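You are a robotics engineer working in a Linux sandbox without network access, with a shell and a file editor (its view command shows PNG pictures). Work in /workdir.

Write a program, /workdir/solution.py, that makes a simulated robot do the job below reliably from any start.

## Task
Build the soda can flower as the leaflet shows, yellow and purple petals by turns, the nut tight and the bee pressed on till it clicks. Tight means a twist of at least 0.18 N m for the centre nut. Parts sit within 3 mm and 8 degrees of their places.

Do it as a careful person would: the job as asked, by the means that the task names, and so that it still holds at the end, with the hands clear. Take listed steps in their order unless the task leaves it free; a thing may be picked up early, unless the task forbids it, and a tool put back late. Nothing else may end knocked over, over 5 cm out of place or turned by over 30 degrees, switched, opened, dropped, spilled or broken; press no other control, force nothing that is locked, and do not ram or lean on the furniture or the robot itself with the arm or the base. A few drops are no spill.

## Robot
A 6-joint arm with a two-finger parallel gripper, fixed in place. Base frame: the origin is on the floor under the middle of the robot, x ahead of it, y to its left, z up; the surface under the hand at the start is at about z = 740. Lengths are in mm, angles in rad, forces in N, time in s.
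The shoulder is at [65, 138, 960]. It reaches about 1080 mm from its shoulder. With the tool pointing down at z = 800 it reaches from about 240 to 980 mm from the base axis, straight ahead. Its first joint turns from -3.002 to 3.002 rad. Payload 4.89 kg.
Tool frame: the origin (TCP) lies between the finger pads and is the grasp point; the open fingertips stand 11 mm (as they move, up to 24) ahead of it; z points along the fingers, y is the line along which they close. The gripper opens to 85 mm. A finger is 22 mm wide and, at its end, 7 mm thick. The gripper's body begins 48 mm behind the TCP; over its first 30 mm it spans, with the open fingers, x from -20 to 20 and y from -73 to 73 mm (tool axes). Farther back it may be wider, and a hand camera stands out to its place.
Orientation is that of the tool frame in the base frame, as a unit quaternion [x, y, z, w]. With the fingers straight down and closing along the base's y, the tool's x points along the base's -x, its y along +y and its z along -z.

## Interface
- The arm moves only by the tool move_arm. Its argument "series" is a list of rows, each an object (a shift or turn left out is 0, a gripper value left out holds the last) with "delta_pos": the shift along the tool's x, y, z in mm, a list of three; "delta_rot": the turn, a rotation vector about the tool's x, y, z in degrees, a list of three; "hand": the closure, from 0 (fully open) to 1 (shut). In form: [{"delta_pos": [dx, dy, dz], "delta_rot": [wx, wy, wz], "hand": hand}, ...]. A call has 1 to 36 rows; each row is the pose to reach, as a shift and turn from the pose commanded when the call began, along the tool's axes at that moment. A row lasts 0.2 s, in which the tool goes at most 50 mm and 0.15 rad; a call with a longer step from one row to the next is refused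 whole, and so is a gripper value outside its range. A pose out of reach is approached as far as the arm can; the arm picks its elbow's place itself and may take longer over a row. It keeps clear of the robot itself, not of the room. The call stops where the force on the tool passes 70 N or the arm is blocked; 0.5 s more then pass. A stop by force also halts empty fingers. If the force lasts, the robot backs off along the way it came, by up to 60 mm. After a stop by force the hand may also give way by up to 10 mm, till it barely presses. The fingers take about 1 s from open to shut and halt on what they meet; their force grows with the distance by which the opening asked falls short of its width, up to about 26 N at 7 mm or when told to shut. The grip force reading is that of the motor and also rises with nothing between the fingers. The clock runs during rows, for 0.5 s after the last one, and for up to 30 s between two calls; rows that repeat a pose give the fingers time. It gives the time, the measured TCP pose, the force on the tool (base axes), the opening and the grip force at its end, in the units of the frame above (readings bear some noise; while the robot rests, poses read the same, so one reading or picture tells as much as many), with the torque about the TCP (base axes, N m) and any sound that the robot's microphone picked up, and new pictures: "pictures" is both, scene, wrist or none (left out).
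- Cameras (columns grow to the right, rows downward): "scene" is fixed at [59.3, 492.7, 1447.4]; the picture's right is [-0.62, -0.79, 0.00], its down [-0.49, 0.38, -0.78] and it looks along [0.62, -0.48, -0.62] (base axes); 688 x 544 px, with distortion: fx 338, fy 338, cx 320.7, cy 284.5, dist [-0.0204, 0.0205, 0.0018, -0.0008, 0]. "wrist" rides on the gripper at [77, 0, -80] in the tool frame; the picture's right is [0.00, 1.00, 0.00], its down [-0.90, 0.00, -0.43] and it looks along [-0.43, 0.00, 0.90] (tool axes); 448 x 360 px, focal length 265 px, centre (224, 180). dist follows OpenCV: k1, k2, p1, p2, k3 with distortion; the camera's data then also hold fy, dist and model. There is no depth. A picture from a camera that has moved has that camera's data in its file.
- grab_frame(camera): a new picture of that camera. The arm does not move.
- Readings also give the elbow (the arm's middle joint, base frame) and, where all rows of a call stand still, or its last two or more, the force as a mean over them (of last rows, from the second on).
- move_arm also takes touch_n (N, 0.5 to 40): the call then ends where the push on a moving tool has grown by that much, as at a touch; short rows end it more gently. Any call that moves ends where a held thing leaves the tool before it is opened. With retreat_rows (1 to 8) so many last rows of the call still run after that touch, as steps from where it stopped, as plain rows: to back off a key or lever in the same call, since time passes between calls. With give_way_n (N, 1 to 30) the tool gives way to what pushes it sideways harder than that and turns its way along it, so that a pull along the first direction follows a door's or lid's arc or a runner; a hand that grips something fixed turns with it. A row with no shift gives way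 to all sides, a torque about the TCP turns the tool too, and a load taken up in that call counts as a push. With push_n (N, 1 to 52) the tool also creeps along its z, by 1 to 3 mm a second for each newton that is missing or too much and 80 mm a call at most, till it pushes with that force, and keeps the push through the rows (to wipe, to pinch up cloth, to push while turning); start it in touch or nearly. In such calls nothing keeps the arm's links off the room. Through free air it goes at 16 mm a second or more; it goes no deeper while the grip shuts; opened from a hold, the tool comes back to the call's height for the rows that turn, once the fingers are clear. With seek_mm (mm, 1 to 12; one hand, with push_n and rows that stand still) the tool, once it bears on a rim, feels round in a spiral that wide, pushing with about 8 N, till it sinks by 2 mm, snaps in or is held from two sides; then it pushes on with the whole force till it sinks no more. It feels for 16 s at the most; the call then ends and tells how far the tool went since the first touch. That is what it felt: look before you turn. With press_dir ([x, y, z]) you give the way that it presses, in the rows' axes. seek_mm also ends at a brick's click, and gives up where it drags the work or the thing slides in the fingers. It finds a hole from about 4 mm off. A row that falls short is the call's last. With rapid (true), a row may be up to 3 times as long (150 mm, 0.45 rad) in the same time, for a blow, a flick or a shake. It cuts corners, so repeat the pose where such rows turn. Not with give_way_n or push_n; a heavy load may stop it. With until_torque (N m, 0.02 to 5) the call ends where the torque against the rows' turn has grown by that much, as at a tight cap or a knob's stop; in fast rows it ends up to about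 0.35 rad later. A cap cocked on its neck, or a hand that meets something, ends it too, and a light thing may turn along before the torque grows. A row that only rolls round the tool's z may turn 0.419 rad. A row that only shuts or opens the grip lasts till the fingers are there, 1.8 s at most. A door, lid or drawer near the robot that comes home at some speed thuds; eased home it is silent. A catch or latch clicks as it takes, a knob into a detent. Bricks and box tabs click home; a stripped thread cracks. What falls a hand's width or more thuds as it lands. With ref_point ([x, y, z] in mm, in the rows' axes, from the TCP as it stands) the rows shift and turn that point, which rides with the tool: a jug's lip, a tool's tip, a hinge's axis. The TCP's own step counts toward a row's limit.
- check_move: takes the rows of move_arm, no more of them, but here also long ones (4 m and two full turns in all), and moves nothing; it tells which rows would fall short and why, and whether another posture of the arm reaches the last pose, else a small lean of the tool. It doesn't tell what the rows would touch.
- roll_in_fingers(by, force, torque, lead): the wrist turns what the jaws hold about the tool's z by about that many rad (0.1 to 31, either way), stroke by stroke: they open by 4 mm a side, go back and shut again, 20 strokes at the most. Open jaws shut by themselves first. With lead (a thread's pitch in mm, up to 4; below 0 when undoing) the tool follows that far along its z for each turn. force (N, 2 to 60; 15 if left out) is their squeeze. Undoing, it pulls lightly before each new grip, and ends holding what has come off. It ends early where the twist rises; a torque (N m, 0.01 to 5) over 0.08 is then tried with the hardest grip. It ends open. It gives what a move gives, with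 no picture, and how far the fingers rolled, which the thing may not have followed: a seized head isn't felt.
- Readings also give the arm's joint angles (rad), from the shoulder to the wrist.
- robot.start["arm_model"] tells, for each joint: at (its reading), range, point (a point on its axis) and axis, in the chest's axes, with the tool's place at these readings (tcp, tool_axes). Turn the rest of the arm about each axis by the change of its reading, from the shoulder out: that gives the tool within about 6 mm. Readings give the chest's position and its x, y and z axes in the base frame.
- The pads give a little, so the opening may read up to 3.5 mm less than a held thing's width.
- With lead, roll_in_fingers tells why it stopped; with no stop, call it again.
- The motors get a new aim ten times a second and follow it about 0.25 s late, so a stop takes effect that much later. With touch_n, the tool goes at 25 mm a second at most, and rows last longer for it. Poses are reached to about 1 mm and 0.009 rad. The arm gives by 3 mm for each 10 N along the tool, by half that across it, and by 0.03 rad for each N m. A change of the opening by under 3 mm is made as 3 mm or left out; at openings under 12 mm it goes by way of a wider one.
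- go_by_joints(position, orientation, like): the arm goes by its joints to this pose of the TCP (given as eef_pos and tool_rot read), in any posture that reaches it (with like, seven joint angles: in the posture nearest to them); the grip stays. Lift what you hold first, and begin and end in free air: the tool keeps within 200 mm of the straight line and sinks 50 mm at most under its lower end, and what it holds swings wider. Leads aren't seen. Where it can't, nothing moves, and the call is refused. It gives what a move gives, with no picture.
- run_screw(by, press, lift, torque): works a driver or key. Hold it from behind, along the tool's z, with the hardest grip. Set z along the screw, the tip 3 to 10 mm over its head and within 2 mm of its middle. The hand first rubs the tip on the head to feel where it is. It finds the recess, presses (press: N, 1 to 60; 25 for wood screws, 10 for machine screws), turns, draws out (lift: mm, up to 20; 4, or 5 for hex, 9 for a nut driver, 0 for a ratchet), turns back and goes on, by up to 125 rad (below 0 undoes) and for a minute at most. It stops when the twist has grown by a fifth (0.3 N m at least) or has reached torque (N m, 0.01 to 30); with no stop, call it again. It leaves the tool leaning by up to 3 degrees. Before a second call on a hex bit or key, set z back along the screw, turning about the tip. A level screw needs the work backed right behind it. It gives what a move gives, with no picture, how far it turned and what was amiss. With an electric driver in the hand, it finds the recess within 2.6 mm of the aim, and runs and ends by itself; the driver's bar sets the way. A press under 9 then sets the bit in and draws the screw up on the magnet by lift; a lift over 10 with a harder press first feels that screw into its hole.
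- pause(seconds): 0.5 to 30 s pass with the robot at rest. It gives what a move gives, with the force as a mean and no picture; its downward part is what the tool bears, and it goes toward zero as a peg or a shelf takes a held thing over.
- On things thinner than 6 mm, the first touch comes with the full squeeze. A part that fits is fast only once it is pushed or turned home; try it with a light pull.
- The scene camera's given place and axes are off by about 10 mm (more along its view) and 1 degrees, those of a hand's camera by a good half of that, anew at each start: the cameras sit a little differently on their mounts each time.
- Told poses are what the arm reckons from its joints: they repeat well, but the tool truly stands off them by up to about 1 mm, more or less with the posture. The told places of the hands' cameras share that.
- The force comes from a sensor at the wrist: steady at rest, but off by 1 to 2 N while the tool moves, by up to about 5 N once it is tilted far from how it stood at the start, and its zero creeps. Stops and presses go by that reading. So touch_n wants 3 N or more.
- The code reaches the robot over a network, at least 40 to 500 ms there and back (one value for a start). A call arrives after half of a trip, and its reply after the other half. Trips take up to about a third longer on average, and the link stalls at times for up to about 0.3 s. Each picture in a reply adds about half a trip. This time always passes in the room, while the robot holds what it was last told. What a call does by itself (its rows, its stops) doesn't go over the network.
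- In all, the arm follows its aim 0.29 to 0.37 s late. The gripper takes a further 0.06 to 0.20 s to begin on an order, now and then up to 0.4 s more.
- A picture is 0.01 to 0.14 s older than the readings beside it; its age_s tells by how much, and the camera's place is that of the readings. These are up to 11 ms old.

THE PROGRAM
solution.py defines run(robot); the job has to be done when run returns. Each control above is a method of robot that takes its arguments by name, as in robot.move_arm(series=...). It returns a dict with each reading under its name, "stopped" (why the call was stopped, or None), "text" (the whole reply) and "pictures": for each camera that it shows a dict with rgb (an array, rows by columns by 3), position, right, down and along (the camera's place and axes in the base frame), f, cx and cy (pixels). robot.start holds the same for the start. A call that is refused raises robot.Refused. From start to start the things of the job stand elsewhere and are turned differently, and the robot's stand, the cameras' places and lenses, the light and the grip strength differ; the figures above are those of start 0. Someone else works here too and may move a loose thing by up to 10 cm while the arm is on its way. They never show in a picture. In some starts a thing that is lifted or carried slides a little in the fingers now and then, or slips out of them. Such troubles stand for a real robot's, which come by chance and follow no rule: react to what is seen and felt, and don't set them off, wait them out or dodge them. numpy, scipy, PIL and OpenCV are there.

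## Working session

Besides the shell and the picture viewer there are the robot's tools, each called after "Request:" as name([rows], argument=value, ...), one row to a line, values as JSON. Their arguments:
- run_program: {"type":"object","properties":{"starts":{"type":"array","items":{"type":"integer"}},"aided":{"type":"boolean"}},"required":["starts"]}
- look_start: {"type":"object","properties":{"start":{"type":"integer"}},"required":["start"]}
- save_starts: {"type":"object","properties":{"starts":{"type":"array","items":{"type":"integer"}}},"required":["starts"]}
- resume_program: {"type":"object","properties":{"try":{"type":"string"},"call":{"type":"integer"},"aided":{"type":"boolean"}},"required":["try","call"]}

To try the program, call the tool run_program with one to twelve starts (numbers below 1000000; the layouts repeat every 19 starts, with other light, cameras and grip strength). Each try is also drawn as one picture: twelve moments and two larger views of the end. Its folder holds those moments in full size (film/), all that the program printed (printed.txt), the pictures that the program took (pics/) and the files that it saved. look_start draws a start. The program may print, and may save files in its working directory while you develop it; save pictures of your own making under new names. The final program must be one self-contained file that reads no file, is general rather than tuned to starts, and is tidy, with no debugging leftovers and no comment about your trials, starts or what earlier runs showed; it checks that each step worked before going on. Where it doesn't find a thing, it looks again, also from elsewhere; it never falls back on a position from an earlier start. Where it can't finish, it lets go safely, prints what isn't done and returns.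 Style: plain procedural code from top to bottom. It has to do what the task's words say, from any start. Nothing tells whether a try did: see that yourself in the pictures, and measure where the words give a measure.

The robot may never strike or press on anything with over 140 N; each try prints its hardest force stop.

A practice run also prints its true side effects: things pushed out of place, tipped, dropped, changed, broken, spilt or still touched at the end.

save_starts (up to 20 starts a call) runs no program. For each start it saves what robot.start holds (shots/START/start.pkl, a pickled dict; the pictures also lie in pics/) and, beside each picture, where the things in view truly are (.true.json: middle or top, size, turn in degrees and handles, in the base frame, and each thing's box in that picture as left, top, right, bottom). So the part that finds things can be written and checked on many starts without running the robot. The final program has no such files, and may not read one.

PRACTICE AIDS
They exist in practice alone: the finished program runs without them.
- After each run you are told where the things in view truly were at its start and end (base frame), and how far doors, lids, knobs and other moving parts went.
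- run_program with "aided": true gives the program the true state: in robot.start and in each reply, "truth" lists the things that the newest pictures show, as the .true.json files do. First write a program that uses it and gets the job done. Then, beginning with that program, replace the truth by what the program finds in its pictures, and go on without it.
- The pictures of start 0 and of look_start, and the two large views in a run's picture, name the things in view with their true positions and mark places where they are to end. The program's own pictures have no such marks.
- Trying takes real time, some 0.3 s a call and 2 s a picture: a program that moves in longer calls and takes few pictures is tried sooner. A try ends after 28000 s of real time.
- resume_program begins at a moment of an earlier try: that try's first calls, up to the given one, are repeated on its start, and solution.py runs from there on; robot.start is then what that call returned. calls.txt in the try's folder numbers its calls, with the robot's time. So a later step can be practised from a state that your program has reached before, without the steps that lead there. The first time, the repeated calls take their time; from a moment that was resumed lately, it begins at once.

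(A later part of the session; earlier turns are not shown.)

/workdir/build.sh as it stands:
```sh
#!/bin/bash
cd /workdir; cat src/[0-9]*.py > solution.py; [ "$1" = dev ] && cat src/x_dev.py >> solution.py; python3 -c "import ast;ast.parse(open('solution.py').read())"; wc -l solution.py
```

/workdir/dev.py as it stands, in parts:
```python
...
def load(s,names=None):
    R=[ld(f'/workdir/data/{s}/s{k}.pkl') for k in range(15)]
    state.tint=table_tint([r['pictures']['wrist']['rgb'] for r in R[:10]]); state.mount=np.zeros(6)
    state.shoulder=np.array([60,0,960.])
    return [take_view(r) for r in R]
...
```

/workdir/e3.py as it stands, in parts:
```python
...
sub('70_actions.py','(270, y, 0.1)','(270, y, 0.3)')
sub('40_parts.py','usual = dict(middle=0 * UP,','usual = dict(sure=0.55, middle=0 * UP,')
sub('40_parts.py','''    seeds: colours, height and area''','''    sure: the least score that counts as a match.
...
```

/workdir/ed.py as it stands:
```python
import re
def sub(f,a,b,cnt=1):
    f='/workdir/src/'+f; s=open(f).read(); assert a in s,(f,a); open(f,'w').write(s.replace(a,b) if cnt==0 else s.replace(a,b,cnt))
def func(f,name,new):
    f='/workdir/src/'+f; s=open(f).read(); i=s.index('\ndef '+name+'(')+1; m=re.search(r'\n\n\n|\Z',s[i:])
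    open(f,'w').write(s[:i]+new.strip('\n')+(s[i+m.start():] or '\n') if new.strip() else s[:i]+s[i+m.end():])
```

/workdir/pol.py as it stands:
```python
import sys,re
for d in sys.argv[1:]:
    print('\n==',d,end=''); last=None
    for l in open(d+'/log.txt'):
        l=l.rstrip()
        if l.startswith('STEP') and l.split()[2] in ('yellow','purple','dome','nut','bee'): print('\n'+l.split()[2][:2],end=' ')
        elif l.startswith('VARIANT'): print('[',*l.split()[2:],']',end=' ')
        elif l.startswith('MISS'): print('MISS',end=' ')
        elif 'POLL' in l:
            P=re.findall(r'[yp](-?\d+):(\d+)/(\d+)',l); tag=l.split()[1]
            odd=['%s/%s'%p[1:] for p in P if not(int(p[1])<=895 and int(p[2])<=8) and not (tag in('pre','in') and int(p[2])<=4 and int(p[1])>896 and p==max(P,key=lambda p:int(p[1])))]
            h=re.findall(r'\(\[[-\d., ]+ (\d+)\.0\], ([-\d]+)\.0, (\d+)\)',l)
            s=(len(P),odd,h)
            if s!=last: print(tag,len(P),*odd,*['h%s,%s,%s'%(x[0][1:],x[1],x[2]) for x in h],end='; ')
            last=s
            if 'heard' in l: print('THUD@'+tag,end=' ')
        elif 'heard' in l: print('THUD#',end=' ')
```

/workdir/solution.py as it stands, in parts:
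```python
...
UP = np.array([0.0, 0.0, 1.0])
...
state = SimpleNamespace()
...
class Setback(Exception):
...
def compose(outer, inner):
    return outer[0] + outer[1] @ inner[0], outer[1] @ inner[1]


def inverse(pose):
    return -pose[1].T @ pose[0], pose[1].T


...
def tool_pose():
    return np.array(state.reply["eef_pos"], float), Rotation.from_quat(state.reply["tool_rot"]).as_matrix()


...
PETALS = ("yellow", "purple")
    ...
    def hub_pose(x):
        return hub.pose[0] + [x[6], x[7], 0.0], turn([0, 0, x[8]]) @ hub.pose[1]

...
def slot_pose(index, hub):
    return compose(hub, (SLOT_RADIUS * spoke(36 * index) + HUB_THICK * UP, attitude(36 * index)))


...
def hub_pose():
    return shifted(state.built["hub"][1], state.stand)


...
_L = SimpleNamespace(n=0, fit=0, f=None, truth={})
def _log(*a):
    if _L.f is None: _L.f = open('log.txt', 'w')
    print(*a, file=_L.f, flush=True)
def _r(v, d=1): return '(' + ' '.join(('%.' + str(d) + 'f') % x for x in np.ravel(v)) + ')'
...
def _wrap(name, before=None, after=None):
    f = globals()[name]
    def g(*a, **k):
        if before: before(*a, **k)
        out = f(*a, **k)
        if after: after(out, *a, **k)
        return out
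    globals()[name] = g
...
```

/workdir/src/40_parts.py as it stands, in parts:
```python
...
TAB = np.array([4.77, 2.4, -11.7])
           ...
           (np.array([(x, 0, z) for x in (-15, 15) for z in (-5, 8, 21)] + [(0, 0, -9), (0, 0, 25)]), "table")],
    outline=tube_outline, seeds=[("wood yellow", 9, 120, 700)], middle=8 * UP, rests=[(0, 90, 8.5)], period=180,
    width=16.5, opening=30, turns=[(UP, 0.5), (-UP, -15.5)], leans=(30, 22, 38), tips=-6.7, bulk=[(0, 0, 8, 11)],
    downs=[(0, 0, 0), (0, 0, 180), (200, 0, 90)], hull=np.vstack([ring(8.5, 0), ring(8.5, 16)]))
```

```bash
cd /workdir && cat > e.py <<'EOF'
from ed import *
sub('40_parts.py','''middle=8 * UP, rests=[(0, 90, 8.5)], period=180,
    width=16.5''','''middle=8 * UP, rests=[(0, 90, 8.5)], period=180,
    sure=0.62, width=16.5''')
EOF
python3 e.py
cat > src/x_exp6.py <<'EOF'

def _petals(rep):
    return ' '.join('%s%d:%d/%d' % (t['name'][0], t['yaw'], t['centre'][2], t['tilt']) for t in rep.get('truth', []) if 'petal' in t['name'] and t['centre'][2] > 780)
def _poll(tag, rep):
    _log('   POLL', tag, rep.get('time_s'), _petals(rep), *[l for l in rep['text'].split('\n') if l.startswith('heard')], [(t['centre'], t['yaw'], t['tilt']) for t in rep.get('truth', []) if 'hub' in t['name']])
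def _b(gap, clear):
    _L.pet = state.load.kind in PETALS and state.aim[0][2] > 880
    if _L.pet:
        index = list(state.built)[-1]; seat = slot_pose(index, hub_pose())
        rel = compose(inverse(seat), compose(tool_pose(), state.load.held))
        _log('VARIANT', 0, 's%d' % index, _r(rel[0] + rel[1] @ (TAB * (-1, 0, 1)), 2))
_wrap('let_go', _b, lambda out, *a: 'hub' in state.built and _poll('up', state.reply))
_wrap('find_flower', None, lambda out: 'hub' in state.built and _poll('wait', state.reply))
EOF
./build.sh dev; cat src/x_exp6.py >> solution.py
```

```text
1693 solution.py
```

Request:
run_program(starts=[47,49,52,56,39,41,43,45,48,54,55,53], aided=true)

```text
start 47: the program ran to its end; ended at 1322 s after 548 calls; force stops 0; side effects: none; picture: runs/035_start47/film.png
truly, at the start (base frame, mm): stem stand middle [591.0, -205.0, 837.0], turned -31.0 degrees; bamboo spacer middle [431.0, -93.0, 748.0], turned 140.0 degrees; collar with leaves middle [635.0, -538.0, 747.0], turned 92.0 degrees; bamboo spacer middle [683.0, -451.0, 748.0], turned 3.0 degrees; collar with leaves middle [867.0, -348.0, 747.0], turned -86.0 degrees; bamboo spacer middle [734.0, -286.0, 748.0], turned -168.0 degrees; five-pointed calyx middle [830.0, -490.0, 748.0], turned 101.0 degrees; slotted hub middle [594.0, -373.0, 753.0], turned -92.0 degrees; can bottom dome middle [545.0, -526.0, 748.0], turned 78.0 degrees; yellow petal middle [537.0, 210.0, 754.0], turned -94.0 degrees; yellow petal middle [367.0, 153.0, 743.0], turned 84.0 degrees; yellow petal middle [554.0, 105.0, 761.0], turned 0.0 degrees; yellow petal middle [417.0, 41.0, 743.0], turned -47.0 degrees; yellow petal middle [554.0, 21.0, 761.0], turned 0.0 degrees;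 purple petal middle [672.0, 202.0, 761.0], turned -3.0 degrees; purple petal middle [670.0, 160.0, 761.0], turned -3.0 degrees
truly, at the end (base frame, mm): stem stand middle [590.0, -205.0, 837.0], turned -31.0 degrees; collar with leaves middle [591.0, -205.0, 814.0], turned 170.0 degrees; collar with leaves middle [590.0, -205.0, 842.0], turned -16.0 degrees; slotted hub middle [591.0, -205.0, 892.0], turned -103.0 degrees; can bottom dome middle [545.0, -526.0, 748.0], turned 78.0 degrees; yellow petal middle [533.0, -255.0, 894.0], turned -139.0 degrees; yellow petal middle [526.0, -166.0, 894.0], turned 149.0 degrees; yellow petal middle [580.0, -92.0, 754.0], turned -49.0 degrees; yellow petal middle [620.0, -275.0, 894.0], turned -67.0 degrees; yellow petal middle [667.0, -199.0, 894.0], turned 5.0 degrees; purple petal middle [672.0, 202.0, 761.0], turned -3.0 degrees; purple petal middle [670.0, 160.0, 761.0], turned -3.0 degrees; purple petal middle [668.0, 118.0, 761.0], turned -3.0 degrees; purple petal middle [666.0, 76.0, 761.0], turned -3.0 degrees; purple petal middle [664.0, 34.0, 761.0], turned -3.0 degrees; centre nut middle [534.0, -57.0, 747.0], turned 91.0 degrees
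Setback: no yellow is in sight
Setback: no yellow is in sight
Setback: no yellow is in sight
Setback: no yellow is in sight
Setback: no yellow is in sight
Not done from the yellow on: no yellow is in sight
calls 548 time 1322.4

start 49: the program ran to its end; ended at 1315 s after 544 calls; force stops 0; side effects: none; picture: runs/035_start49/film.png
truly, at the start (base frame, mm): stem stand middle [476.0, -98.0, 837.0], turned -86.0 degrees; bamboo spacer middle [523.0, -305.0, 748.0], turned 121.0 degrees; collar with leaves middle [751.0, -436.0, 747.0], turned 118.0 degrees; bamboo spacer middle [504.0, -420.0, 748.0], turned 87.0 degrees; collar with leaves middle [669.0, -110.0, 747.0], turned 94.0 degrees; bamboo spacer middle [603.0, -252.0, 748.0], turned -10.0 degrees; five-pointed calyx middle [707.0, -564.0, 748.0], turned -95.0 degrees; slotted hub middle [374.0, -452.0, 753.0], turned -83.0 degrees; can bottom dome middle [718.0, -254.0, 748.0], turned 142.0 degrees; yellow petal middle [529.0, 250.0, 743.0], turned -170.0 degrees; yellow petal middle [580.0, 140.0, 761.0], turned -15.0 degrees; yellow petal middle [569.0, 100.0, 761.0], turned -15.0 degrees; yellow petal middle [371.0, 145.0, 743.0], turned 51.0 degrees; yellow petal middle [546.0, 19.0, 761.0], turned -15.0 degrees; purple petal middle [690.0, 266.0, 754.0], turned 180.0 degrees; purple petal middle [706.0, 203.0, 761.0], turned 6.0 degrees
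truly, at the end (base frame, mm): stem stand middle [476.0, -98.0, 837.0], turned -87.0 degrees; bamboo spacer middle [476.0, -99.0, 828.0], turned 138.0 degrees; collar with leaves middle [475.0, -98.0, 843.0], turned 167.0 degrees; collar with leaves middle [475.0, -98.0, 815.0], turned 167.0 degrees; bamboo spacer middle [475.0, -99.0, 800.0], turned 5.0 degrees; slotted hub middle [475.0, -98.0, 893.0], turned -51.0 degrees; can bottom dome middle [476.0, -99.0, 902.0], turned 146.0 degrees; yellow petal middle [428.0, -39.0, 894.0], turned 129.0 degrees; yellow petal middle [404.0, -125.0, 894.0], turned -159.0 degrees; yellow petal middle [549.0, -118.0, 894.0], turned -15.0 degrees; yellow petal middle [518.0, -35.0, 894.0], turned 57.0 degrees; yellow petal middle [478.0, -174.0, 894.0], turned -87.0 degrees; purple petal middle [402.0, -78.0, 894.0], turned 165.0 degrees; purple petal middle [547.0, -71.0, 894.0], turned 21.0 degrees; purple petal middle [434.0, -162.0, 894.0], turned -123.0 degrees; purple petal middle [472.0, -22.0, 894.0], turned 93.0 degrees
Setback: the spacer is not where it was
The flower is built.
calls 544 time 1314.6

start 52: the program ran to its end; ended at 385 s after 114 calls; force stops 0; side effects: none; picture: runs/035_start52/film.png
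truly, at the start (base frame, mm): stem stand middle [645.0, -33.0, 837.0], turned -100.0 degrees; bamboo spacer middle [531.0, -20.0, 748.0], turned 2.0 degrees; collar with leaves middle [739.0, -202.0, 747.0], turned -101.0 degrees; bamboo spacer middle [519.0, 76.0, 748.0], turned 90.0 degrees; collar with leaves middle [945.0, -281.0, 747.0], turned 129.0 degrees; bamboo spacer middle [667.0, -135.0, 748.0], turned 79.0 degrees; five-pointed calyx middle [714.0, -358.0, 748.0], turned 128.0 degrees; slotted hub middle [618.0, -219.0, 753.0], turned -177.0 degrees; can bottom dome middle [586.0, -387.0, 748.0], turned -149.0 degrees; yellow petal middle [588.0, 363.0, 754.0], turned -49.0 degrees; yellow petal middle [604.0, 297.0, 761.0], turned 0.0 degrees; yellow petal middle [423.0, 145.0, 743.0], turned 174.0 degrees; yellow petal middle [543.0, 185.0, 752.0], turned -28.0 degrees; yellow petal middle [634.0, 93.0, 743.0], turned -107.0 degrees; purple petal middle [729.0, 339.0, 761.0], turned 0.0 degrees; purple petal middle [729.0, 297.0, 761.0], turned 0.0 degrees
truly, at the end (base frame, mm): stem stand middle [645.0, -33.0, 837.0], turned -100.0 degrees; bamboo spacer middle [531.0, -20.0, 748.0], turned 2.0 degrees; bamboo spacer middle [519.0, 76.0, 748.0], turned 90.0 degrees; slotted hub middle [618.0, -219.0, 753.0], turned -177.0 degrees; can bottom dome middle [586.0, -387.0, 748.0], turned -149.0 degrees; yellow petal middle [588.0, 363.0, 754.0], turned -49.0 degrees; yellow petal middle [604.0, 297.0, 761.0], turned 0.0 degrees; yellow petal middle [423.0, 145.0, 743.0], turned 174.0 degrees; yellow petal middle [543.0, 185.0, 752.0], turned -28.0 degrees; yellow petal middle [634.0, 93.0, 743.0], turned -107.0 degrees; purple petal middle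 [729.0, 339.0, 761.0], turned 0.0 degrees; purple petal middle [729.0, 297.0, 761.0], turned 0.0 degrees; purple petal middle [729.0, 255.0, 761.0], turned 0.0 degrees; purple petal middle [729.0, 213.0, 761.0], turned 0.0 degrees; purple petal middle [792.0, 143.0, 743.0], turned -15.0 degrees; centre nut middle [704.0, 108.0, 747.0], turned -25.0 degrees
Setback: the petal on its side is not where it was
Setback: the petal on its side is not where it was
Setback: the petal on its side is not where it was
Setback: the petal on its side is not where it was
Not done from the spacer on: the petal on its side is not where it was
calls 114 time 385.2

start 56: the program ran to its end; ended at 991 s after 423 calls; force stops 0; side effects: none; picture: runs/035_start56/film.png
truly, at the start (base frame, mm): stem stand middle [717.0, -10.0, 837.0], turned -90.0 degrees; bamboo spacer middle [737.0, -353.0, 748.0], turned -72.0 degrees; collar with leaves middle [727.0, -466.0, 747.0], turned 33.0 degrees; bamboo spacer middle [634.0, 102.0, 748.0], turned -46.0 degrees; collar with leaves middle [844.0, -162.0, 747.0], turned 74.0 degrees; bamboo spacer middle [786.0, -290.0, 748.0], turned -62.0 degrees; five-pointed calyx middle [952.0, -188.0, 748.0], turned 100.0 degrees; slotted hub middle [619.0, -332.0, 753.0], turned -105.0 degrees; can bottom dome middle [456.0, -61.0, 748.0], turned -125.0 degrees; yellow petal middle [593.0, 348.0, 752.0], turned -27.0 degrees; yellow petal middle [657.0, 292.0, 761.0], turned 3.0 degrees; yellow petal middle [659.0, 250.0, 761.0], turned 3.0 degrees; yellow petal middle [661.0, 208.0, 761.0], turned 3.0 degrees; yellow petal middle [558.0, 218.0, 743.0], turned 63.0 degrees; purple petal middle [783.0, 372.0, 754.0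], turned 137.0 degrees; purple petal middle [799.0, 313.0, 761.0], turned 5.0 degrees
truly, at the end (base frame, mm): stem stand middle [717.0, -10.0, 837.0], turned -90.0 degrees; collar with leaves middle [717.0, -9.0, 842.0], turned -169.0 degrees; bamboo spacer middle [716.0, -10.0, 800.0], turned -56.0 degrees; collar with leaves middle [716.0, -10.0, 814.0], turned -174.0 degrees; bamboo spacer middle [716.0, -10.0, 828.0], turned -40.0 degrees; slotted hub middle [716.0, -10.0, 892.0], turned -67.0 degrees; can bottom dome middle [456.0, -61.0, 748.0], turned -125.0 degrees; yellow petal middle [641.0, -17.0, 894.0], turned -175.0 degrees; yellow petal middle [700.0, -84.0, 894.0], turned -103.0 degrees; yellow petal middle [733.0, 129.0, 754.0], turned -1.0 degrees; yellow petal middle [782.0, -49.0, 895.0], turned -31.0 degrees; yellow petal middle [774.0, 40.0, 894.0], turned 42.0 degrees; purple petal middle [439.0, 230.0, 743.0], turned -5.0 degrees; purple petal middle [799.0, 313.0, 761.0], turned 5.0 degrees; purple petal middle [803.0, 271.0, 761.0], turned 5.0 degrees; purple petal middle [806.0, 229.0, 761.0], turned 5.0 degrees
Setback: no yellow is in sight
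Setback: the petal on its side is not where it was
Setback: the petal on its side is not where it was
Setback: the petal on its side is not where it was
Setback: the petal on its side is not where it was
Not done from the yellow on: the petal on its side is not where it was
calls 423 time 991.2

start 39: the program ran to its end; ended at 1188 s after 494 calls; force stops 0; side effects: none; picture: runs/035_start39/film.png
truly, at the start (base frame, mm): stem stand middle [757.0, 24.0, 837.0], turned -44.0 degrees; bamboo spacer middle [787.0, -355.0, 748.0], turned -134.0 degrees; collar with leaves middle [830.0, -211.0, 747.0], turned -102.0 degrees; bamboo spacer middle [627.0, -75.0, 748.0], turned -7.0 degrees; collar with leaves middle [843.0, -377.0, 747.0], turned 82.0 degrees; bamboo spacer middle [520.0, -80.0, 748.0], turned 44.0 degrees; five-pointed calyx middle [992.0, -243.0, 748.0], turned 144.0 degrees; slotted hub middle [682.0, -196.0, 753.0], turned 86.0 degrees; can bottom dome middle [695.0, -339.0, 748.0], turned -79.0 degrees; yellow petal middle [640.0, 405.0, 754.0], turned -154.0 degrees; yellow petal middle [512.0, 328.0, 743.0], turned -158.0 degrees; yellow petal middle [654.0, 305.0, 761.0], turned 0.0 degrees; yellow petal middle [654.0, 263.0, 761.0], turned 0.0 degrees; yellow petal middle [542.0, 172.0, 743.0], turned 158.0 degrees; purple petal middle [811.0, 340.0, 761.0], turned -4.0 degrees; purple petal middle [809.0, 299.0, 761.0], turned -4.0 degrees
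truly, at the end (base frame, mm): stem stand middle [757.0, 25.0, 837.0], turned -49.0 degrees; collar with leaves middle [757.0, 24.0, 815.0], turned -2.0 degrees; bamboo spacer middle [757.0, 25.0, 800.0], turned 16.0 degrees; collar with leaves middle [757.0, 25.0, 843.0], turned -171.0 degrees; slotted hub middle [757.0, 26.0, 893.0], turned 113.0 degrees; can bottom dome middle [757.0, 24.0, 901.0], turned -57.0 degrees; yellow petal middle [815.0, 75.0, 894.0], turned 41.0 degrees; yellow petal middle [681.0, 20.0, 894.0], turned -175.0 degrees; yellow petal middle [737.0, 85.0, 922.0], turned 105.0 degrees; yellow petal middle [822.0, -14.0, 894.0], turned -31.0 degrees; yellow petal middle [739.0, -48.0, 894.0], turned -103.0 degrees; purple petal middle [785.0, -46.0, 895.0], turned -67.0 degrees; purple petal middle [775.0, 100.0, 894.0], turned 77.0 degrees; purple petal middle [700.0, -24.0, 894.0], turned -139.0 degrees; purple petal middle [833.0, 32.0, 894.0], turned 5.0 degrees; purple petal middle [692.0, 65.0, 894.0], turned 149.0 degrees
The flower is built.
calls 494 time 1188.3

start 41: the program ran to its end; ended at 2129 s after 855 calls; force stops 0; side effects: none; picture: runs/035_start41/film.png
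truly, at the start (base frame, mm): stem stand middle [695.0, -50.0, 837.0], turned -74.0 degrees; bamboo spacer middle [508.0, -329.0, 748.0], turned -118.0 degrees; collar with leaves middle [651.0, -455.0, 747.0], turned 82.0 degrees; bamboo spacer middle [506.0, -58.0, 748.0], turned 46.0 degrees; collar with leaves middle [908.0, -336.0, 747.0], turned 131.0 degrees; bamboo spacer middle [406.0, -132.0, 748.0], turned -35.0 degrees; five-pointed calyx middle [747.0, -381.0, 748.0], turned -133.0 degrees; slotted hub middle [617.0, -233.0, 753.0], turned -58.0 degrees; can bottom dome middle [521.0, -413.0, 748.0], turned 66.0 degrees; yellow petal middle [475.0, 252.0, 743.0], turned -159.0 degrees; yellow petal middle [604.0, 247.0, 761.0], turned 0.0 degrees; yellow petal middle [604.0, 205.0, 761.0], turned 0.0 degrees; yellow petal middle [429.0, 196.0, 743.0], turned 179.0 degrees; yellow petal middle [504.0, 68.0, 743.0], turned 4.0 degrees; purple petal middle [767.0, 284.0, 761.0], turned -1.0 degrees; purple petal middle [766.0, 242.0, 761.0], turned -1.0 degrees
truly, at the end (base frame, mm): stem stand middle [695.0, -50.0, 837.0], turned -76.0 degrees; collar with leaves middle [694.0, -50.0, 843.0], turned -171.0 degrees; collar with leaves middle [694.0, -51.0, 815.0], turned 178.0 degrees; bamboo spacer middle [694.0, -50.0, 828.0], turned -18.0 degrees; slotted hub middle [694.0, -51.0, 893.0], turned -167.0 degrees; can bottom dome middle [695.0, -50.0, 901.0], turned 103.0 degrees; yellow petal middle [688.0, -127.0, 894.0], turned -95.0 degrees; yellow petal middle [655.0, 14.0, 894.0], turned 121.0 degrees; yellow petal middle [620.0, -68.0, 894.0], turned -167.0 degrees; yellow petal middle [744.0, 7.0, 894.0], turned 49.0 degrees; yellow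 petal middle [765.0, -80.0, 894.0], turned -23.0 degrees; purple petal middle [624.0, -21.0, 894.0], turned 157.0 degrees; purple petal middle [700.0, 25.0, 894.0], turned 85.0 degrees; purple petal middle [645.0, -109.0, 894.0], turned -131.0 degrees; purple petal middle [769.0, -33.0, 894.0], turned 13.0 degrees; purple petal middle [734.0, -116.0, 894.0], turned -59.0 degrees
Setback: no yellow is in sight
Setback: the petal on its side is not where it was
Setback: the arm found no way through
Setback: the fingers met something at the petal on its side
The flower is built.
calls 855 time 2128.9

start 43: the program ran to its end; ended at 1197 s after 496 calls; force stops 0; side effects: none; picture: runs/035_start43/film.png
truly, at the start (base frame, mm): stem stand middle [746.0, -55.0, 837.0], turned 93.0 degrees; bamboo spacer middle [538.0, -312.0, 748.0], turned 129.0 degrees; collar with leaves middle [432.0, -147.0, 747.0], turned 39.0 degrees; bamboo spacer middle [726.0, -387.0, 748.0], turned -31.0 degrees; collar with leaves middle [784.0, -335.0, 747.0], turned -172.0 degrees; bamboo spacer middle [946.0, -362.0, 748.0], turned 66.0 degrees; five-pointed calyx middle [680.0, -479.0, 748.0], turned 170.0 degrees; slotted hub middle [732.0, -215.0, 753.0], turned -35.0 degrees; can bottom dome middle [569.0, -375.0, 748.0], turned 107.0 degrees; yellow petal middle [483.0, 320.0, 743.0], turned 180.0 degrees; yellow petal middle [388.0, 175.0, 743.0], turned -125.0 degrees; yellow petal middle [604.0, 205.0, 761.0], turned 0.0 degrees; yellow petal middle [604.0, 163.0, 761.0], turned 0.0 degrees; yellow petal middle [538.0, 9.0, 743.0], turned -34.0 degrees; purple petal middle [640.0, 346.0, 736.0], turned 65.0 degrees; purple petal middle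 [780.0, 276.0, 761.0], turned 0.0 degrees
truly, at the end (base frame, mm): stem stand middle [746.0, -55.0, 837.0], turned 93.0 degrees; bamboo spacer middle [745.0, -54.0, 800.0], turned 112.0 degrees; collar with leaves middle [746.0, -55.0, 843.0], turned -6.0 degrees; bamboo spacer middle [745.0, -55.0, 828.0], turned -3.0 degrees; collar with leaves middle [745.0, -55.0, 815.0], turned 177.0 degrees; slotted hub middle [746.0, -55.0, 893.0], turned -35.0 degrees; can bottom dome middle [745.0, -55.0, 902.0], turned 145.0 degrees; yellow petal middle [683.0, -11.0, 894.0], turned 145.0 degrees; yellow petal middle [771.0, -127.0, 894.0], turned -71.0 degrees; yellow petal middle [768.0, 18.0, 894.0], turned 73.0 degrees; yellow petal middle [685.0, -101.0, 894.0], turned -143.0 degrees; yellow petal middle [822.0, -53.0, 894.0], turned 1.0 degrees; purple petal middle [670.0, -56.0, 894.0], turned -179.0 degrees; purple petal middle [724.0, -128.0, 894.0], turned -107.0 degrees; purple petal middle [721.0, 17.0, 894.0], turned 109.0 degrees; purple petal middle [808.0, -98.0, 894.0], turned -35.0 degrees
The flower is built.
calls 496 time 1196.7

start 45: the program ran to its end; ended at 2581 s after 930 calls; force stops 0; side effects: none; picture: runs/035_start45/film.png
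truly, at the start (base frame, mm): stem stand middle [663.0, -136.0, 837.0], turned -109.0 degrees; bamboo spacer middle [379.0, -249.0, 748.0], turned -44.0 degrees; collar with leaves middle [762.0, -383.0, 747.0], turned -90.0 degrees; bamboo spacer middle [852.0, -521.0, 748.0], turned 45.0 degrees; collar with leaves middle [852.0, -413.0, 747.0], turned -48.0 degrees; bamboo spacer middle [669.0, -612.0, 748.0], turned -122.0 degrees; five-pointed calyx middle [689.0, -536.0, 748.0], turned -73.0 degrees; slotted hub middle [628.0, -386.0, 753.0], turned -95.0 degrees; can bottom dome middle [593.0, -283.0, 748.0], turned 84.0 degrees; yellow petal middle [623.0, 211.0, 761.0], turned -5.0 degrees; yellow petal middle [619.0, 169.0, 761.0], turned -5.0 degrees; yellow petal middle [480.0, 155.0, 743.0], turned 151.0 degrees; yellow petal middle [611.0, 86.0, 761.0], turned -5.0 degrees; yellow petal middle [607.0, 44.0, 761.0], turned -5.0 degrees; purple petal middle [740.0, 212.0, 758.0], turned 146.0 degrees; purple petal middle [760.0, 158.0, 761.0], turned -3.0 degrees
truly, at the end (base frame, mm): stem stand middle [663.0, -136.0, 837.0], turned -109.0 degrees; collar with leaves middle [662.0, -135.0, 815.0], turned -3.0 degrees; collar with leaves middle [663.0, -135.0, 842.0], turned -7.0 degrees; slotted hub middle [662.0, -135.0, 892.0], turned -76.0 degrees; can bottom dome middle [474.0, -355.0, 748.0], turned 44.0 degrees; yellow petal middle [586.0, -130.0, 894.0], turned 176.0 degrees; yellow petal middle [634.0, -206.0, 894.0], turned -111.0 degrees; yellow petal middle [727.0, -95.0, 894.0], turned 32.0 degrees; yellow petal middle [644.0, -61.0, 894.0], turned 104.0 degrees; yellow petal middle [713.0, -221.0, 754.0], turned 120.0 degrees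; purple petal middle [740.0, 212.0, 758.0], turned 146.0 degrees; purple petal middle [760.0, 158.0, 761.0], turned -3.0 degrees; purple petal middle [659.0, -78.0, 912.0], turned 108.0 degrees; purple petal middle [400.0, -147.0, 743.0], turned -19.0 degrees; purple petal middle [686.0, -152.0, 910.0], turned -129.0 degrees; centre nut middle [391.0, -21.0, 747.0], turned -127.0 degrees
Setback: no yellow is in sight
Setback: no yellow is in sight
Setback: no yellow is in sight
Setback: no yellow is in sight
Setback: no yellow is in sight
Not done from the yellow on: no yellow is in sight
calls 930 time 2581.3

start 48: the program ran to its end; ended at 414 s after 199 calls; force stops 1, the hardest at 145 N; side effects: none; picture: runs/035_start48/film.png
truly, at the start (base frame, mm): stem stand middle [855.0, -119.0, 837.0], turned 174.0 degrees; bamboo spacer middle [763.0, 23.0, 748.0], turned -35.0 degrees; collar with leaves middle [708.0, -49.0, 747.0], turned 93.0 degrees; bamboo spacer middle [708.0, -514.0, 748.0], turned -165.0 degrees; collar with leaves middle [903.0, -405.0, 747.0], turned -92.0 degrees; bamboo spacer middle [498.0, -480.0, 748.0], turned 149.0 degrees; five-pointed calyx middle [711.0, -201.0, 748.0], turned -19.0 degrees; slotted hub middle [701.0, -328.0, 753.0], turned -102.0 degrees; can bottom dome middle [776.0, -570.0, 748.0], turned 11.0 degrees; yellow petal middle [704.0, 228.0, 761.0], turned 2.0 degrees; yellow petal middle [706.0, 186.0, 761.0], turned 2.0 degrees; yellow petal middle [573.0, 174.0, 743.0], turned 56.0 degrees; yellow petal middle [708.0, 102.0, 761.0], turned 2.0 degrees; yellow petal middle [587.0, -10.0, 743.0], turned 126.0 degrees; purple petal middle [876.0, 233.0, 761.0], turned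 -20.0 degrees; purple petal middle [861.0, 194.0, 761.0], turned -20.0 degrees
truly, at the end (base frame, mm): stem stand middle [781.0, -35.0, 837.0], turned 160.0 degrees; bamboo spacer middle [757.0, 41.0, 748.0], turned -51.0 degrees; collar with leaves middle [708.0, -49.0, 747.0], turned 93.0 degrees; bamboo spacer middle [780.0, -35.0, 800.0], turned -146.0 degrees; collar with leaves middle [781.0, -35.0, 815.0], turned -3.0 degrees; bamboo spacer middle [781.0, -35.0, 828.0], turned 175.0 degrees; five-pointed calyx middle [711.0, -201.0, 748.0], turned -19.0 degrees; slotted hub middle [701.0, -328.0, 753.0], turned -102.0 degrees; can bottom dome middle [776.0, -570.0, 748.0], turned 11.0 degrees; yellow petal middle [704.0, 228.0, 761.0], turned 2.0 degrees; yellow petal middle [706.0, 186.0, 761.0], turned 2.0 degrees; yellow petal middle [573.0, 174.0, 743.0], turned 56.0 degrees; yellow petal middle [708.0, 102.0, 761.0], turned 2.0 degrees; yellow petal middle [587.0, -10.0, 743.0], turned 126.0 degrees; purple petal middle [876.0, 233.0, 761.0], turned -20.0 degrees; purple petal middle [861.0, 194.0, 761.0], turned -20.0 degrees
Setback: the spacer is not where it was
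Setback: the leaves cannot be gripped where it lies
Setback: the leaves cannot be gripped where it lies
Setback: the leaves cannot be gripped where it lies
Setback: the leaves cannot be gripped where it lies
Not done from the leaves on: the leaves cannot be gripped where it lies
calls 199 time 414.1

start 54: the program ran to its end; ended at 1224 s after 473 calls; force stops 0; side effects: none; picture: runs/035_start54/film.png
truly, at the start (base frame, mm): stem stand middle [619.0, -228.0, 837.0], turned -86.0 degrees; bamboo spacer middle [468.0, -155.0, 748.0], turned 30.0 degrees; collar with leaves middle [924.0, -340.0, 747.0], turned -113.0 degrees; bamboo spacer middle [697.0, -491.0, 748.0], turned 121.0 degrees; collar with leaves middle [769.0, -311.0, 747.0], turned -89.0 degrees; bamboo spacer middle [762.0, -210.0, 748.0], turned -1.0 degrees; five-pointed calyx middle [808.0, -503.0, 748.0], turned 121.0 degrees; slotted hub middle [664.0, -393.0, 753.0], turned 168.0 degrees; can bottom dome middle [521.0, -509.0, 748.0], turned 128.0 degrees; yellow petal middle [608.0, 189.0, 761.0], turned 0.0 degrees; yellow petal middle [607.0, 147.0, 761.0], turned 0.0 degrees; yellow petal middle [452.0, 149.0, 743.0], turned 59.0 degrees; yellow petal middle [607.0, 63.0, 761.0], turned 0.0 degrees; yellow petal middle [442.0, -7.0, 743.0], turned 151.0 degrees; purple petal middle [728.0, 156.0, 761.0], turned -1.0 degrees; purple petal middle [728.0, 114.0, 761.0], turned -1.0 degrees
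truly, at the end (base frame, mm): stem stand middle [619.0, -228.0, 837.0], turned -86.0 degrees; collar with leaves middle [618.0, -229.0, 843.0], turned 167.0 degrees; collar with leaves middle [619.0, -228.0, 815.0], turned -7.0 degrees; slotted hub middle [619.0, -229.0, 893.0], turned 133.0 degrees; can bottom dome middle [619.0, -229.0, 902.0], turned 122.0 degrees; yellow petal middle [563.0, -248.0, 924.0], turned -166.0 degrees; yellow petal middle [656.0, -162.0, 894.0], turned 61.0 degrees; yellow petal middle [693.0, -244.0, 894.0], turned -11.0 degrees; yellow petal middle [594.0, -287.0, 914.0], turned -142.0 degrees; yellow petal middle [567.0, -173.0, 894.0], turned 133.0 degrees; purple petal middle [582.0, -295.0, 896.0], turned -119.0 degrees; purple petal middle [688.0, -197.0, 894.0], turned 25.0 degrees; purple petal middle [544.0, -214.0, 894.0], turned 169.0 degrees; purple petal middle [780.0, -147.0, 754.0], turned 40.0 degrees; purple petal middle [584.0, -177.0, 913.0], turned 138.0 degrees; centre nut middle [619.0, -228.0, 915.0], turned -121.0 degrees
The flower is built.
calls 473 time 1224.3

start 55: the program ran to its end; ended at 1110 s after 479 calls; force stops 0; side effects: none; picture: runs/035_start55/film.png
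truly, at the start (base frame, mm): stem stand middle [761.0, -118.0, 837.0], turned -96.0 degrees; bamboo spacer middle [564.0, -151.0, 748.0], turned 55.0 degrees; collar with leaves middle [848.0, -354.0, 747.0], turned -93.0 degrees; bamboo spacer middle [866.0, -251.0, 748.0], turned -101.0 degrees; collar with leaves middle [950.0, -380.0, 747.0], turned 13.0 degrees; bamboo spacer middle [562.0, -376.0, 748.0], turned 145.0 degrees; five-pointed calyx middle [558.0, -285.0, 748.0], turned 177.0 degrees; slotted hub middle [738.0, -313.0, 753.0], turned 77.0 degrees; can bottom dome middle [655.0, -483.0, 748.0], turned -72.0 degrees; yellow petal middle [704.0, 239.0, 761.0], turned 0.0 degrees; yellow petal middle [704.0, 197.0, 761.0], turned 0.0 degrees; yellow petal middle [475.0, 35.0, 743.0], turned 146.0 degrees; yellow petal middle [604.0, 57.0, 743.0], turned -174.0 degrees; yellow petal middle [720.0, 44.0, 752.0], turned 145.0 degrees; purple petal middle [839.0, 241.0, 761.0], turned -3.0 degrees; purple petal middle [837.0, 199.0, 761.0], turned -3.0 degrees
truly, at the end (base frame, mm): stem stand middle [761.0, -118.0, 837.0], turned -96.0 degrees; bamboo spacer middle [760.0, -118.0, 828.0], turned 65.0 degrees; collar with leaves middle [761.0, -117.0, 814.0], turned 3.0 degrees; bamboo spacer middle [761.0, -117.0, 800.0], turned -93.0 degrees; collar with leaves middle [761.0, -118.0, 842.0], turned -2.0 degrees; slotted hub middle [762.0, -117.0, 892.0], turned 93.0 degrees; can bottom dome middle [655.0, -483.0, 748.0], turned -72.0 degrees; yellow petal middle [892.0, -46.0, 754.0], turned -66.0 degrees; yellow petal middle [810.0, -176.0, 894.0], turned -51.0 degrees; yellow petal middle [855.0, 23.0, 754.0], turned 70.0 degrees; yellow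 petal middle [688.0, -98.0, 894.0], turned 165.0 degrees; yellow petal middle [720.0, -181.0, 894.0], turned -122.0 degrees; purple petal middle [839.0, 241.0, 761.0], turned -3.0 degrees; purple petal middle [837.0, 199.0, 761.0], turned -3.0 degrees; purple petal middle [690.0, -145.0, 894.0], turned -159.0 degrees; purple petal middle [835.0, -137.0, 894.0], turned -15.0 degrees
Setback: no yellow is in sight
Setback: the petal on its side is not where it was
Setback: the petal on its side is not where it was
Setback: the petal on its side is not where it was
Setback: the petal on its side is not where it was
Not done from the yellow on: the petal on its side is not where it was
calls 479 time 1110.1

start 53: the program ran to its end; ended at 1257 s after 483 calls; force stops 0; side effects: none; picture: runs/035_start53/film.png
truly, at the start (base frame, mm): stem stand middle [769.0, -92.0, 837.0], turned 162.0 degrees; bamboo spacer middle [563.0, -534.0, 748.0], turned -121.0 degrees; collar with leaves middle [604.0, -272.0, 747.0], turned -85.0 degrees; bamboo spacer middle [654.0, -349.0, 748.0], turned 44.0 degrees; collar with leaves middle [813.0, -238.0, 747.0], turned 178.0 degrees; bamboo spacer middle [571.0, -64.0, 748.0], turned 6.0 degrees; five-pointed calyx middle [795.0, -489.0, 748.0], turned -149.0 degrees; slotted hub middle [742.0, -333.0, 753.0], turned -97.0 degrees; can bottom dome middle [410.0, -308.0, 748.0], turned 30.0 degrees; yellow petal middle [446.0, 119.0, 743.0], turned 18.0 degrees; yellow petal middle [654.0, 197.0, 761.0], turned 0.0 degrees; yellow petal middle [654.0, 155.0, 761.0], turned 0.0 degrees; yellow petal middle [654.0, 113.0, 761.0], turned 0.0 degrees; yellow petal middle [654.0, 71.0, 761.0], turned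 0.0 degrees; purple petal middle [799.0, 224.0, 761.0], turned -13.0 degrees; purple petal middle [790.0, 183.0, 761.0], turned -13.0 degrees
truly, at the end (base frame, mm): stem stand middle [769.0, -92.0, 837.0], turned 162.0 degrees; collar with leaves middle [768.0, -92.0, 842.0], turned -1.0 degrees; bamboo spacer middle [768.0, -92.0, 828.0], turned 56.0 degrees; collar with leaves middle [768.0, -92.0, 815.0], turned -176.0 degrees; bamboo spacer middle [768.0, -92.0, 800.0], turned -18.0 degrees; slotted hub middle [769.0, -93.0, 893.0], turned -73.0 degrees; can bottom dome middle [768.0, -92.0, 901.0], turned 67.0 degrees; yellow petal middle [692.0, -92.0, 894.0], turned 179.0 degrees; yellow petal middle [831.0, -48.0, 894.0], turned 35.0 degrees; yellow petal middle [744.0, -165.0, 894.0], turned -109.0 degrees; yellow petal middle [746.0, -20.0, 894.0], turned 107.0 degrees; yellow petal middle [829.0, -138.0, 894.0], turned -37.0 degrees; purple petal middle [791.0, -165.0, 894.0], turned -73.0 degrees; purple petal middle [792.0, -20.0, 894.0], turned 71.0 degrees; purple petal middle [706.0, -136.0, 894.0], turned -145.0 degrees; purple petal middle [845.0, -93.0, 894.0], turned -1.0 degrees
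The flower is built.
calls 483 time 1257.3
```

```bash
cd /workdir && python3 pol.py runs/035_start{47,49,56,39,41,43,45,54,55,53} | cut -c1-150
```

```text
== runs/035_start47THUD# THUD# up 0 h92,-89,0; 
ye [ s8 (-4.80 0.05 -1.23) ] up 1 h92,-89,0; 
ye [ s2 (-4.61 0.09 -1.09) ] up 2 h92,-89,0; 
ye [ s6 (-4.48 0.10 -1.02) ] up 3 h92,-89,0; 
ye [ s0 (-4.89 -0.01 -1.24) ] up 4 896/8 h92,-89,0; 
ye [ s4 (-4.97 -0.00 -1.21) ] THUD# up 4 898/3 897/1 h92,-98,0; THUD@up THUD# THUD# wait 2 h92,-103,0; THUD@wait 
ye 
ye [ s0 (-4.40 -0.08 -1.34) ] up 3 h92,-103,0; 
ye [ s8 (-4.50 -0.22 -1.62) ] up 4 h92,-103,0; 
ye 
ye 
ye 
ye 
== runs/035_start49up 0 h92,-51,0; 
ye [ s8 (-4.58 -0.01 -1.20) ] up 1 h92,-51,0; 
ye [ s4 (-4.66 0.08 -1.59) ] up 2 h92,-51,0; 
ye [ s0 (-4.76 0.05 -1.66) ] up 3 h92,-51,0; 
ye [ s6 (-4.39 0.18 -1.19) ] up 4 h92,-51,0; 
ye [ s2 (-4.38 0.11 -1.19) ] up 5 h92,-51,0; 
pu [ s7 (-4.72 0.02 -1.76) ] 
pu [ s1 (-4.60 0.10 -1.50) ] 
pu [ s5 (-4.36 -0.15 -1.49) ] 
pu [ s9 (-4.65 -0.33 -0.76) ] up 6 h92,-51,0; 
pu [ s3 (-4.59 -0.08 -0.64) ] up 7 h92,-51,0; 
do 
nu 
be THUD# up 7 h93,-51,0; 
== runs/035_start56THUD# THUD# up 0 h92,-66,0; 
ye [ s8 (-4.59 -0.34 -1.44) ] up 1 896/9 h92,-66,0; 
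ye [ s2 (-4.61 0.28 -1.08) ] up 2 896/9 h92,-66,0; 
ye [ s6 (-4.51 0.38 -1.61) ] up 3 896/8 h92,-66,0; 
ye [ s0 (-4.36 -0.14 -1.32) ] THUD# up 3 h92,-67,0; THUD@up 
ye [ s4 (-4.92 0.28 -1.26) ] up 4 h92,-67,0; 
ye 
== runs/035_start39THUD# THUD# up 0 h92,117,0; 
ye [ s8 (-4.58 -0.11 -0.97) ] up 1 h92,117,0; 
ye [ s2 (-4.61 -0.23 -1.41) ] up 2 h92,117,0; 
ye [ s6 (-4.20 -0.16 -1.45) ] up 3 h92,117,0; 
ye [ s4 (-3.92 0.44 -1.09) ] up 4 h92,117,0; 
ye [ s0 (-4.69 0.27 -1.38) ] up 5 h92,117,0; 
pu [ s9 (-4.72 0.05 -1.30) ] 
pu [ s5 (-4.64 -0.06 -0.96) ] 
pu [ s1 (-4.57 0.00 -1.34) ] up 6 h92,117,0; 
pu [ s7 (-4.64 -0.20 -1.14) ] up 7 h92,117,0; 
pu [ s3 (-4.61 -0.01 -1.06) ] 
do 
nu 
be THUD# up 7 922/39 895/17 h93,113,0; 
== runs/035_start41THUD# up 0 h92,-35,0; 
ye [ s8 (-4.77 0.12 -1.61) ] up 1 h92,-35,0; 
ye [ s2 (-4.81 -0.14 -0.67) ] up 2 h92,-35,0; 
ye [ s6 (-4.51 -0.22 -1.41) ] up 3 h92,-35,0; 
ye [ s0 (-4.45 0.05 -1.17) ] up 4 923/22 898/3 896/1 h93,-39,0; THUD# wait 1 h92,-85,0; 
ye [ s8 (-4.38 0.11 -1.48) ] up 2 h92,-85,0; 
ye 
ye [ s0 (-4.65 -0.02 -1.48) ] up 3 h92,-85,0; 
ye THUD# up 2 h92,-165,0; 
ye [ s8 (-4.29 -0.21 -1.34) ] up 3 h92,-165,0; 
ye [ s0 (-4.68 0.13 -1.57) ] up 4 h92,-165,0; 
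ye [ s4 (-4.63 -0.28 -1.20) ] up 5 h92,-165,0; 
pu [ s9 (-4.60 0.12 -1.50) ] 
pu [ s5 (-4.22 0.30 -0.88) ] 
pu [ s1 (-4.75 0.56 -1.30) ] up 6 h92,-165,0; 
pu [ s7 (-5.04 0.05 -1.07) ] 
pu [ s3 (-4.43 0.15 -1.16) ] up 7 h92,-165,0; 
do 
nu 
be THUD# up 7 h93,-167,0; 
== runs/035_start43THUD# THUD# up 0 h92,-35,0; 
ye [ s0 (-4.90 -0.01 -1.22) ] up 1 h92,-35,0; 
ye [ s6 (-5.23 0.42 -1.19) ] up 2 h92,-35,0; 
ye [ s2 (-4.27 0.35 -1.81) ] up 3 h92,-35,0; 
ye [ s4 (-5.31 -0.48 -1.12) ] up 4 h92,-35,0; 
ye [ s8 (-4.78 -0.09 -1.26) ] up 5 h92,-35,0; 
pu [ s9 (-4.24 0.46 -1.33) ] 
pu [ s3 (-4.68 -0.17 -1.36) ] 
pu [ s7 (-4.83 0.14 -0.75) ] up 6 h92,-35,0; 
pu [ s1 (-4.24 0.79 -1.05) ] 
pu [ s5 (-4.94 0.04 -1.33) ] up 7 h92,-35,0; 
do 
nu 
be THUD# up 7 h93,-35,0; 
== runs/035_start45up 0 h92,-79,0; 
ye [ s8 (-4.97 0.09 -1.17) ] up 1 h92,-79,0; 
ye [ s2 (-4.64 0.11 -1.31) ] up 2 h92,-82,0; 
ye [ s6 (-4.55 0.08 -1.60) ] up 3 h92,-82,0; 
ye [ s0 (-4.69 0.03 -1.66) ] THUD# 
ye [ s0 (-5.47 0.30 -1.33) ] up 4 896/7 h92,-82,0; 
ye 
ye [ s4 (-4.50 -0.18 -1.43) ] up 5 896/7 h92,-82,0; 
pu [ s9 (-4.90 -0.15 -1.24) ] up 5 h92,-82,0; 
pu [ s5 (-4.62 0.09 -1.17) ] 
pu [ s1 (-4.81 0.03 -1.43) ] THUD# up 4 897/5 908/12 h93,-95,1; THUD@up THUD# wait 3 h92,-95,0; 
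ye 
ye [ s8 (-4.82 0.35 -1.23) ] THUD# up 3 h92,-76,0; 
ye [ s6 (-4.81 -0.29 -1.16) ] up 4 h92,-76,0; 
ye 
ye 
ye 
== runs/035_start54up 0 h92,162,0; 
ye [ s8 (-4.60 0.21 -1.05) ] up 1 896/11 h92,162,0; 
ye [ s2 (-4.70 -0.15 -0.86) ] up 2 896/11 h92,162,0; 
ye [ s6 (-4.85 0.22 -1.58) ] up 3 896/11 h92,162,0; 
ye [ s0 (-4.68 -0.21 -1.38) ] up 4 896/11 h92,162,0; 
ye [ s4 (-4.51 0.16 -1.76) ] up 5 896/10 h92,162,0; 
pu [ s9 (-4.73 -0.01 -1.78) ] 
pu [ s5 (-4.72 0.19 -1.15) ] up 6 896/10 894/17 h92,162,0; 
pu [ s1 (-4.49 0.03 -1.14) ] up 7 896/10 894/17 h92,162,0; 
pu [ s7 (-4.86 -0.19 -1.61) ] up 8 896/10 894/17 h92,162,0; 
pu [ s3 (-4.54 0.09 -1.61) ] 
do 
nu THUD# 
be THUD# up 8 924/48 914/90 896/2 h93,133,0; 
== runs/035_start55up 0 h92,105,0; 
ye [ s8 (-4.66 0.09 -1.18) ] up 1 h92,105,0; 
ye [ s2 (-4.35 0.09 -1.17) ] up 2 h92,105,0; 
ye [ s6 (-4.96 -0.25 -1.25) ] up 3 h92,105,0; 
ye [ s4 (-4.33 0.40 -1.39) ] up 4 h92,105,0; 
ye [ s0 (-4.55 -0.12 -0.70) ] up 5 h92,105,0; 
pu [ s9 (-4.66 -0.01 -1.29) ] 
pu [ s5 (-4.90 -0.04 -1.52) ] THUD# up 4 908/90 h92,105,0; 
ye wait 3 h92,93,0; 
== runs/035_start53up 0 h92,-72,0; 
ye [ s8 (-4.79 -0.45 -0.70) ] up 1 h92,-72,0; 
ye [ s2 (-4.45 0.06 -1.49) ] up 2 h92,-72,0; 
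ye [ s6 (-4.44 -0.30 -1.31) ] up 3 h92,-72,0; 
ye [ s0 (-4.98 0.16 -1.23) ] up 4 h92,-72,0; 
ye [ s4 (-4.40 -0.05 -1.12) ] up 5 h92,-72,0; 
pu [ s9 (-4.53 0.05 -1.98) ] 
pu [ s5 (-4.28 -0.65 -0.95) ] up 6 h92,-72,0; 
pu [ s1 (-4.55 0.13 -1.53) ] up 7 h92,-72,0; 
pu [ s7 (-4.90 0.01 -1.25) ] up 8 h92,-72,0; 
pu [ s3 (-4.85 -0.05 -2.03) ] 
do 
nu 
be THUD# up 8 h93,-73,0; 
```

```bash
cd /workdir && grep -n -B14 -A6 "force" runs/035_start48/log.txt | cut -c1-210 | head -70
```

```text
21-    #19 44s move  (699.4 -328.6 845.2) (-20 6 0) F (-0.3 0.1 0.4) g 85.1 PIC 
22-    #20 47s move  (696.7 -322.7 844.9) (60 6 0) F (-0.7 0.4 0.0) g 85.1 PIC 
23-  calib 5 0.09 (0.73 0.02 17.18 -0.14 0.03 0.44)
24-  calib 8 0.15 (-3.58 -1.95 16.20 -0.13 0.13 0.49)
25-  calib 8 0.15 (-3.58 -1.95 16.20 -0.13 0.13 0.48)
26-  stock hub(701 -328 740)1.00 spa(763 23 740)1.00 spa(708 -514 740)1.00 spa(498 -480 740)1.00 lea(708 -49 740)0.95 lea(903 -405 740)0.95 cal(708 -199 740)0.96 dom(776 -570 740)0.92 nut(657 -117 740)0.95 bee(
27- look_closer
28-  closer missing []
29- find_flower
30-    #21 54s move  (830.6 -79.1 990.8) (-60 -6 -0) F (-1.3 -0.2 -0.3) g 85.1 PIC 
31-    #22 58s move  (818.5 -147.6 992.0) (40 -6 0) F (-0.3 0.8 -0.1) g 85.1 PIC 
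32-   fit0 share 0.39 (855.1 -117.5 740.0)(-0.0 -0.0 0.0) moved (1.5 1.1 0.0) (0.0 -0.0 -0.0)
33-  track True (855.1 -117.5 740.0) truth stem sta (855.0 -118.0 837.0) yaw 174.0 tilt 0
34- pick purple (869.2 35.7 752.8)(-66.2 23.1 -1.7)
35:    #23 61s move  (868.0 -7.1 845.6) (20 -18 -0) F (-0.2 0.2 -0.6) g 85.1 PIC stopped in row 11: the force on the tool passed its limit at 145 N (the readings are from after the stop); the
36-    #24 65s move  (886.2 4.8 836.9) (-66 23 -2) F (-1.1 -0.6 0.4) g 60.5 PIC 
37-   fit1 share 0.94 (869.5 35.9 752.7)(-66.4 22.8 0.1) moved (0.3 0.3 -0.1) (0.4 -1.7 -1.0)
38-   fit2 share 0.93 (869.6 35.9 752.4)(-66.4 22.7 0.2) moved (-0.1 0.5 0.4) (0.3 -2.1 -0.3)
39-  recheck 0.97 
40-    #25 66s move  (882.9 3.6 836.4) (-66 23 0) F (-0.8 -0.4 0.2) g 21.1  
41-    #26 67s move  (878.0 17.2 801.2) (-66 23 0) F (-0.1 -0.1 0.4) g 21.1 PIC 
```

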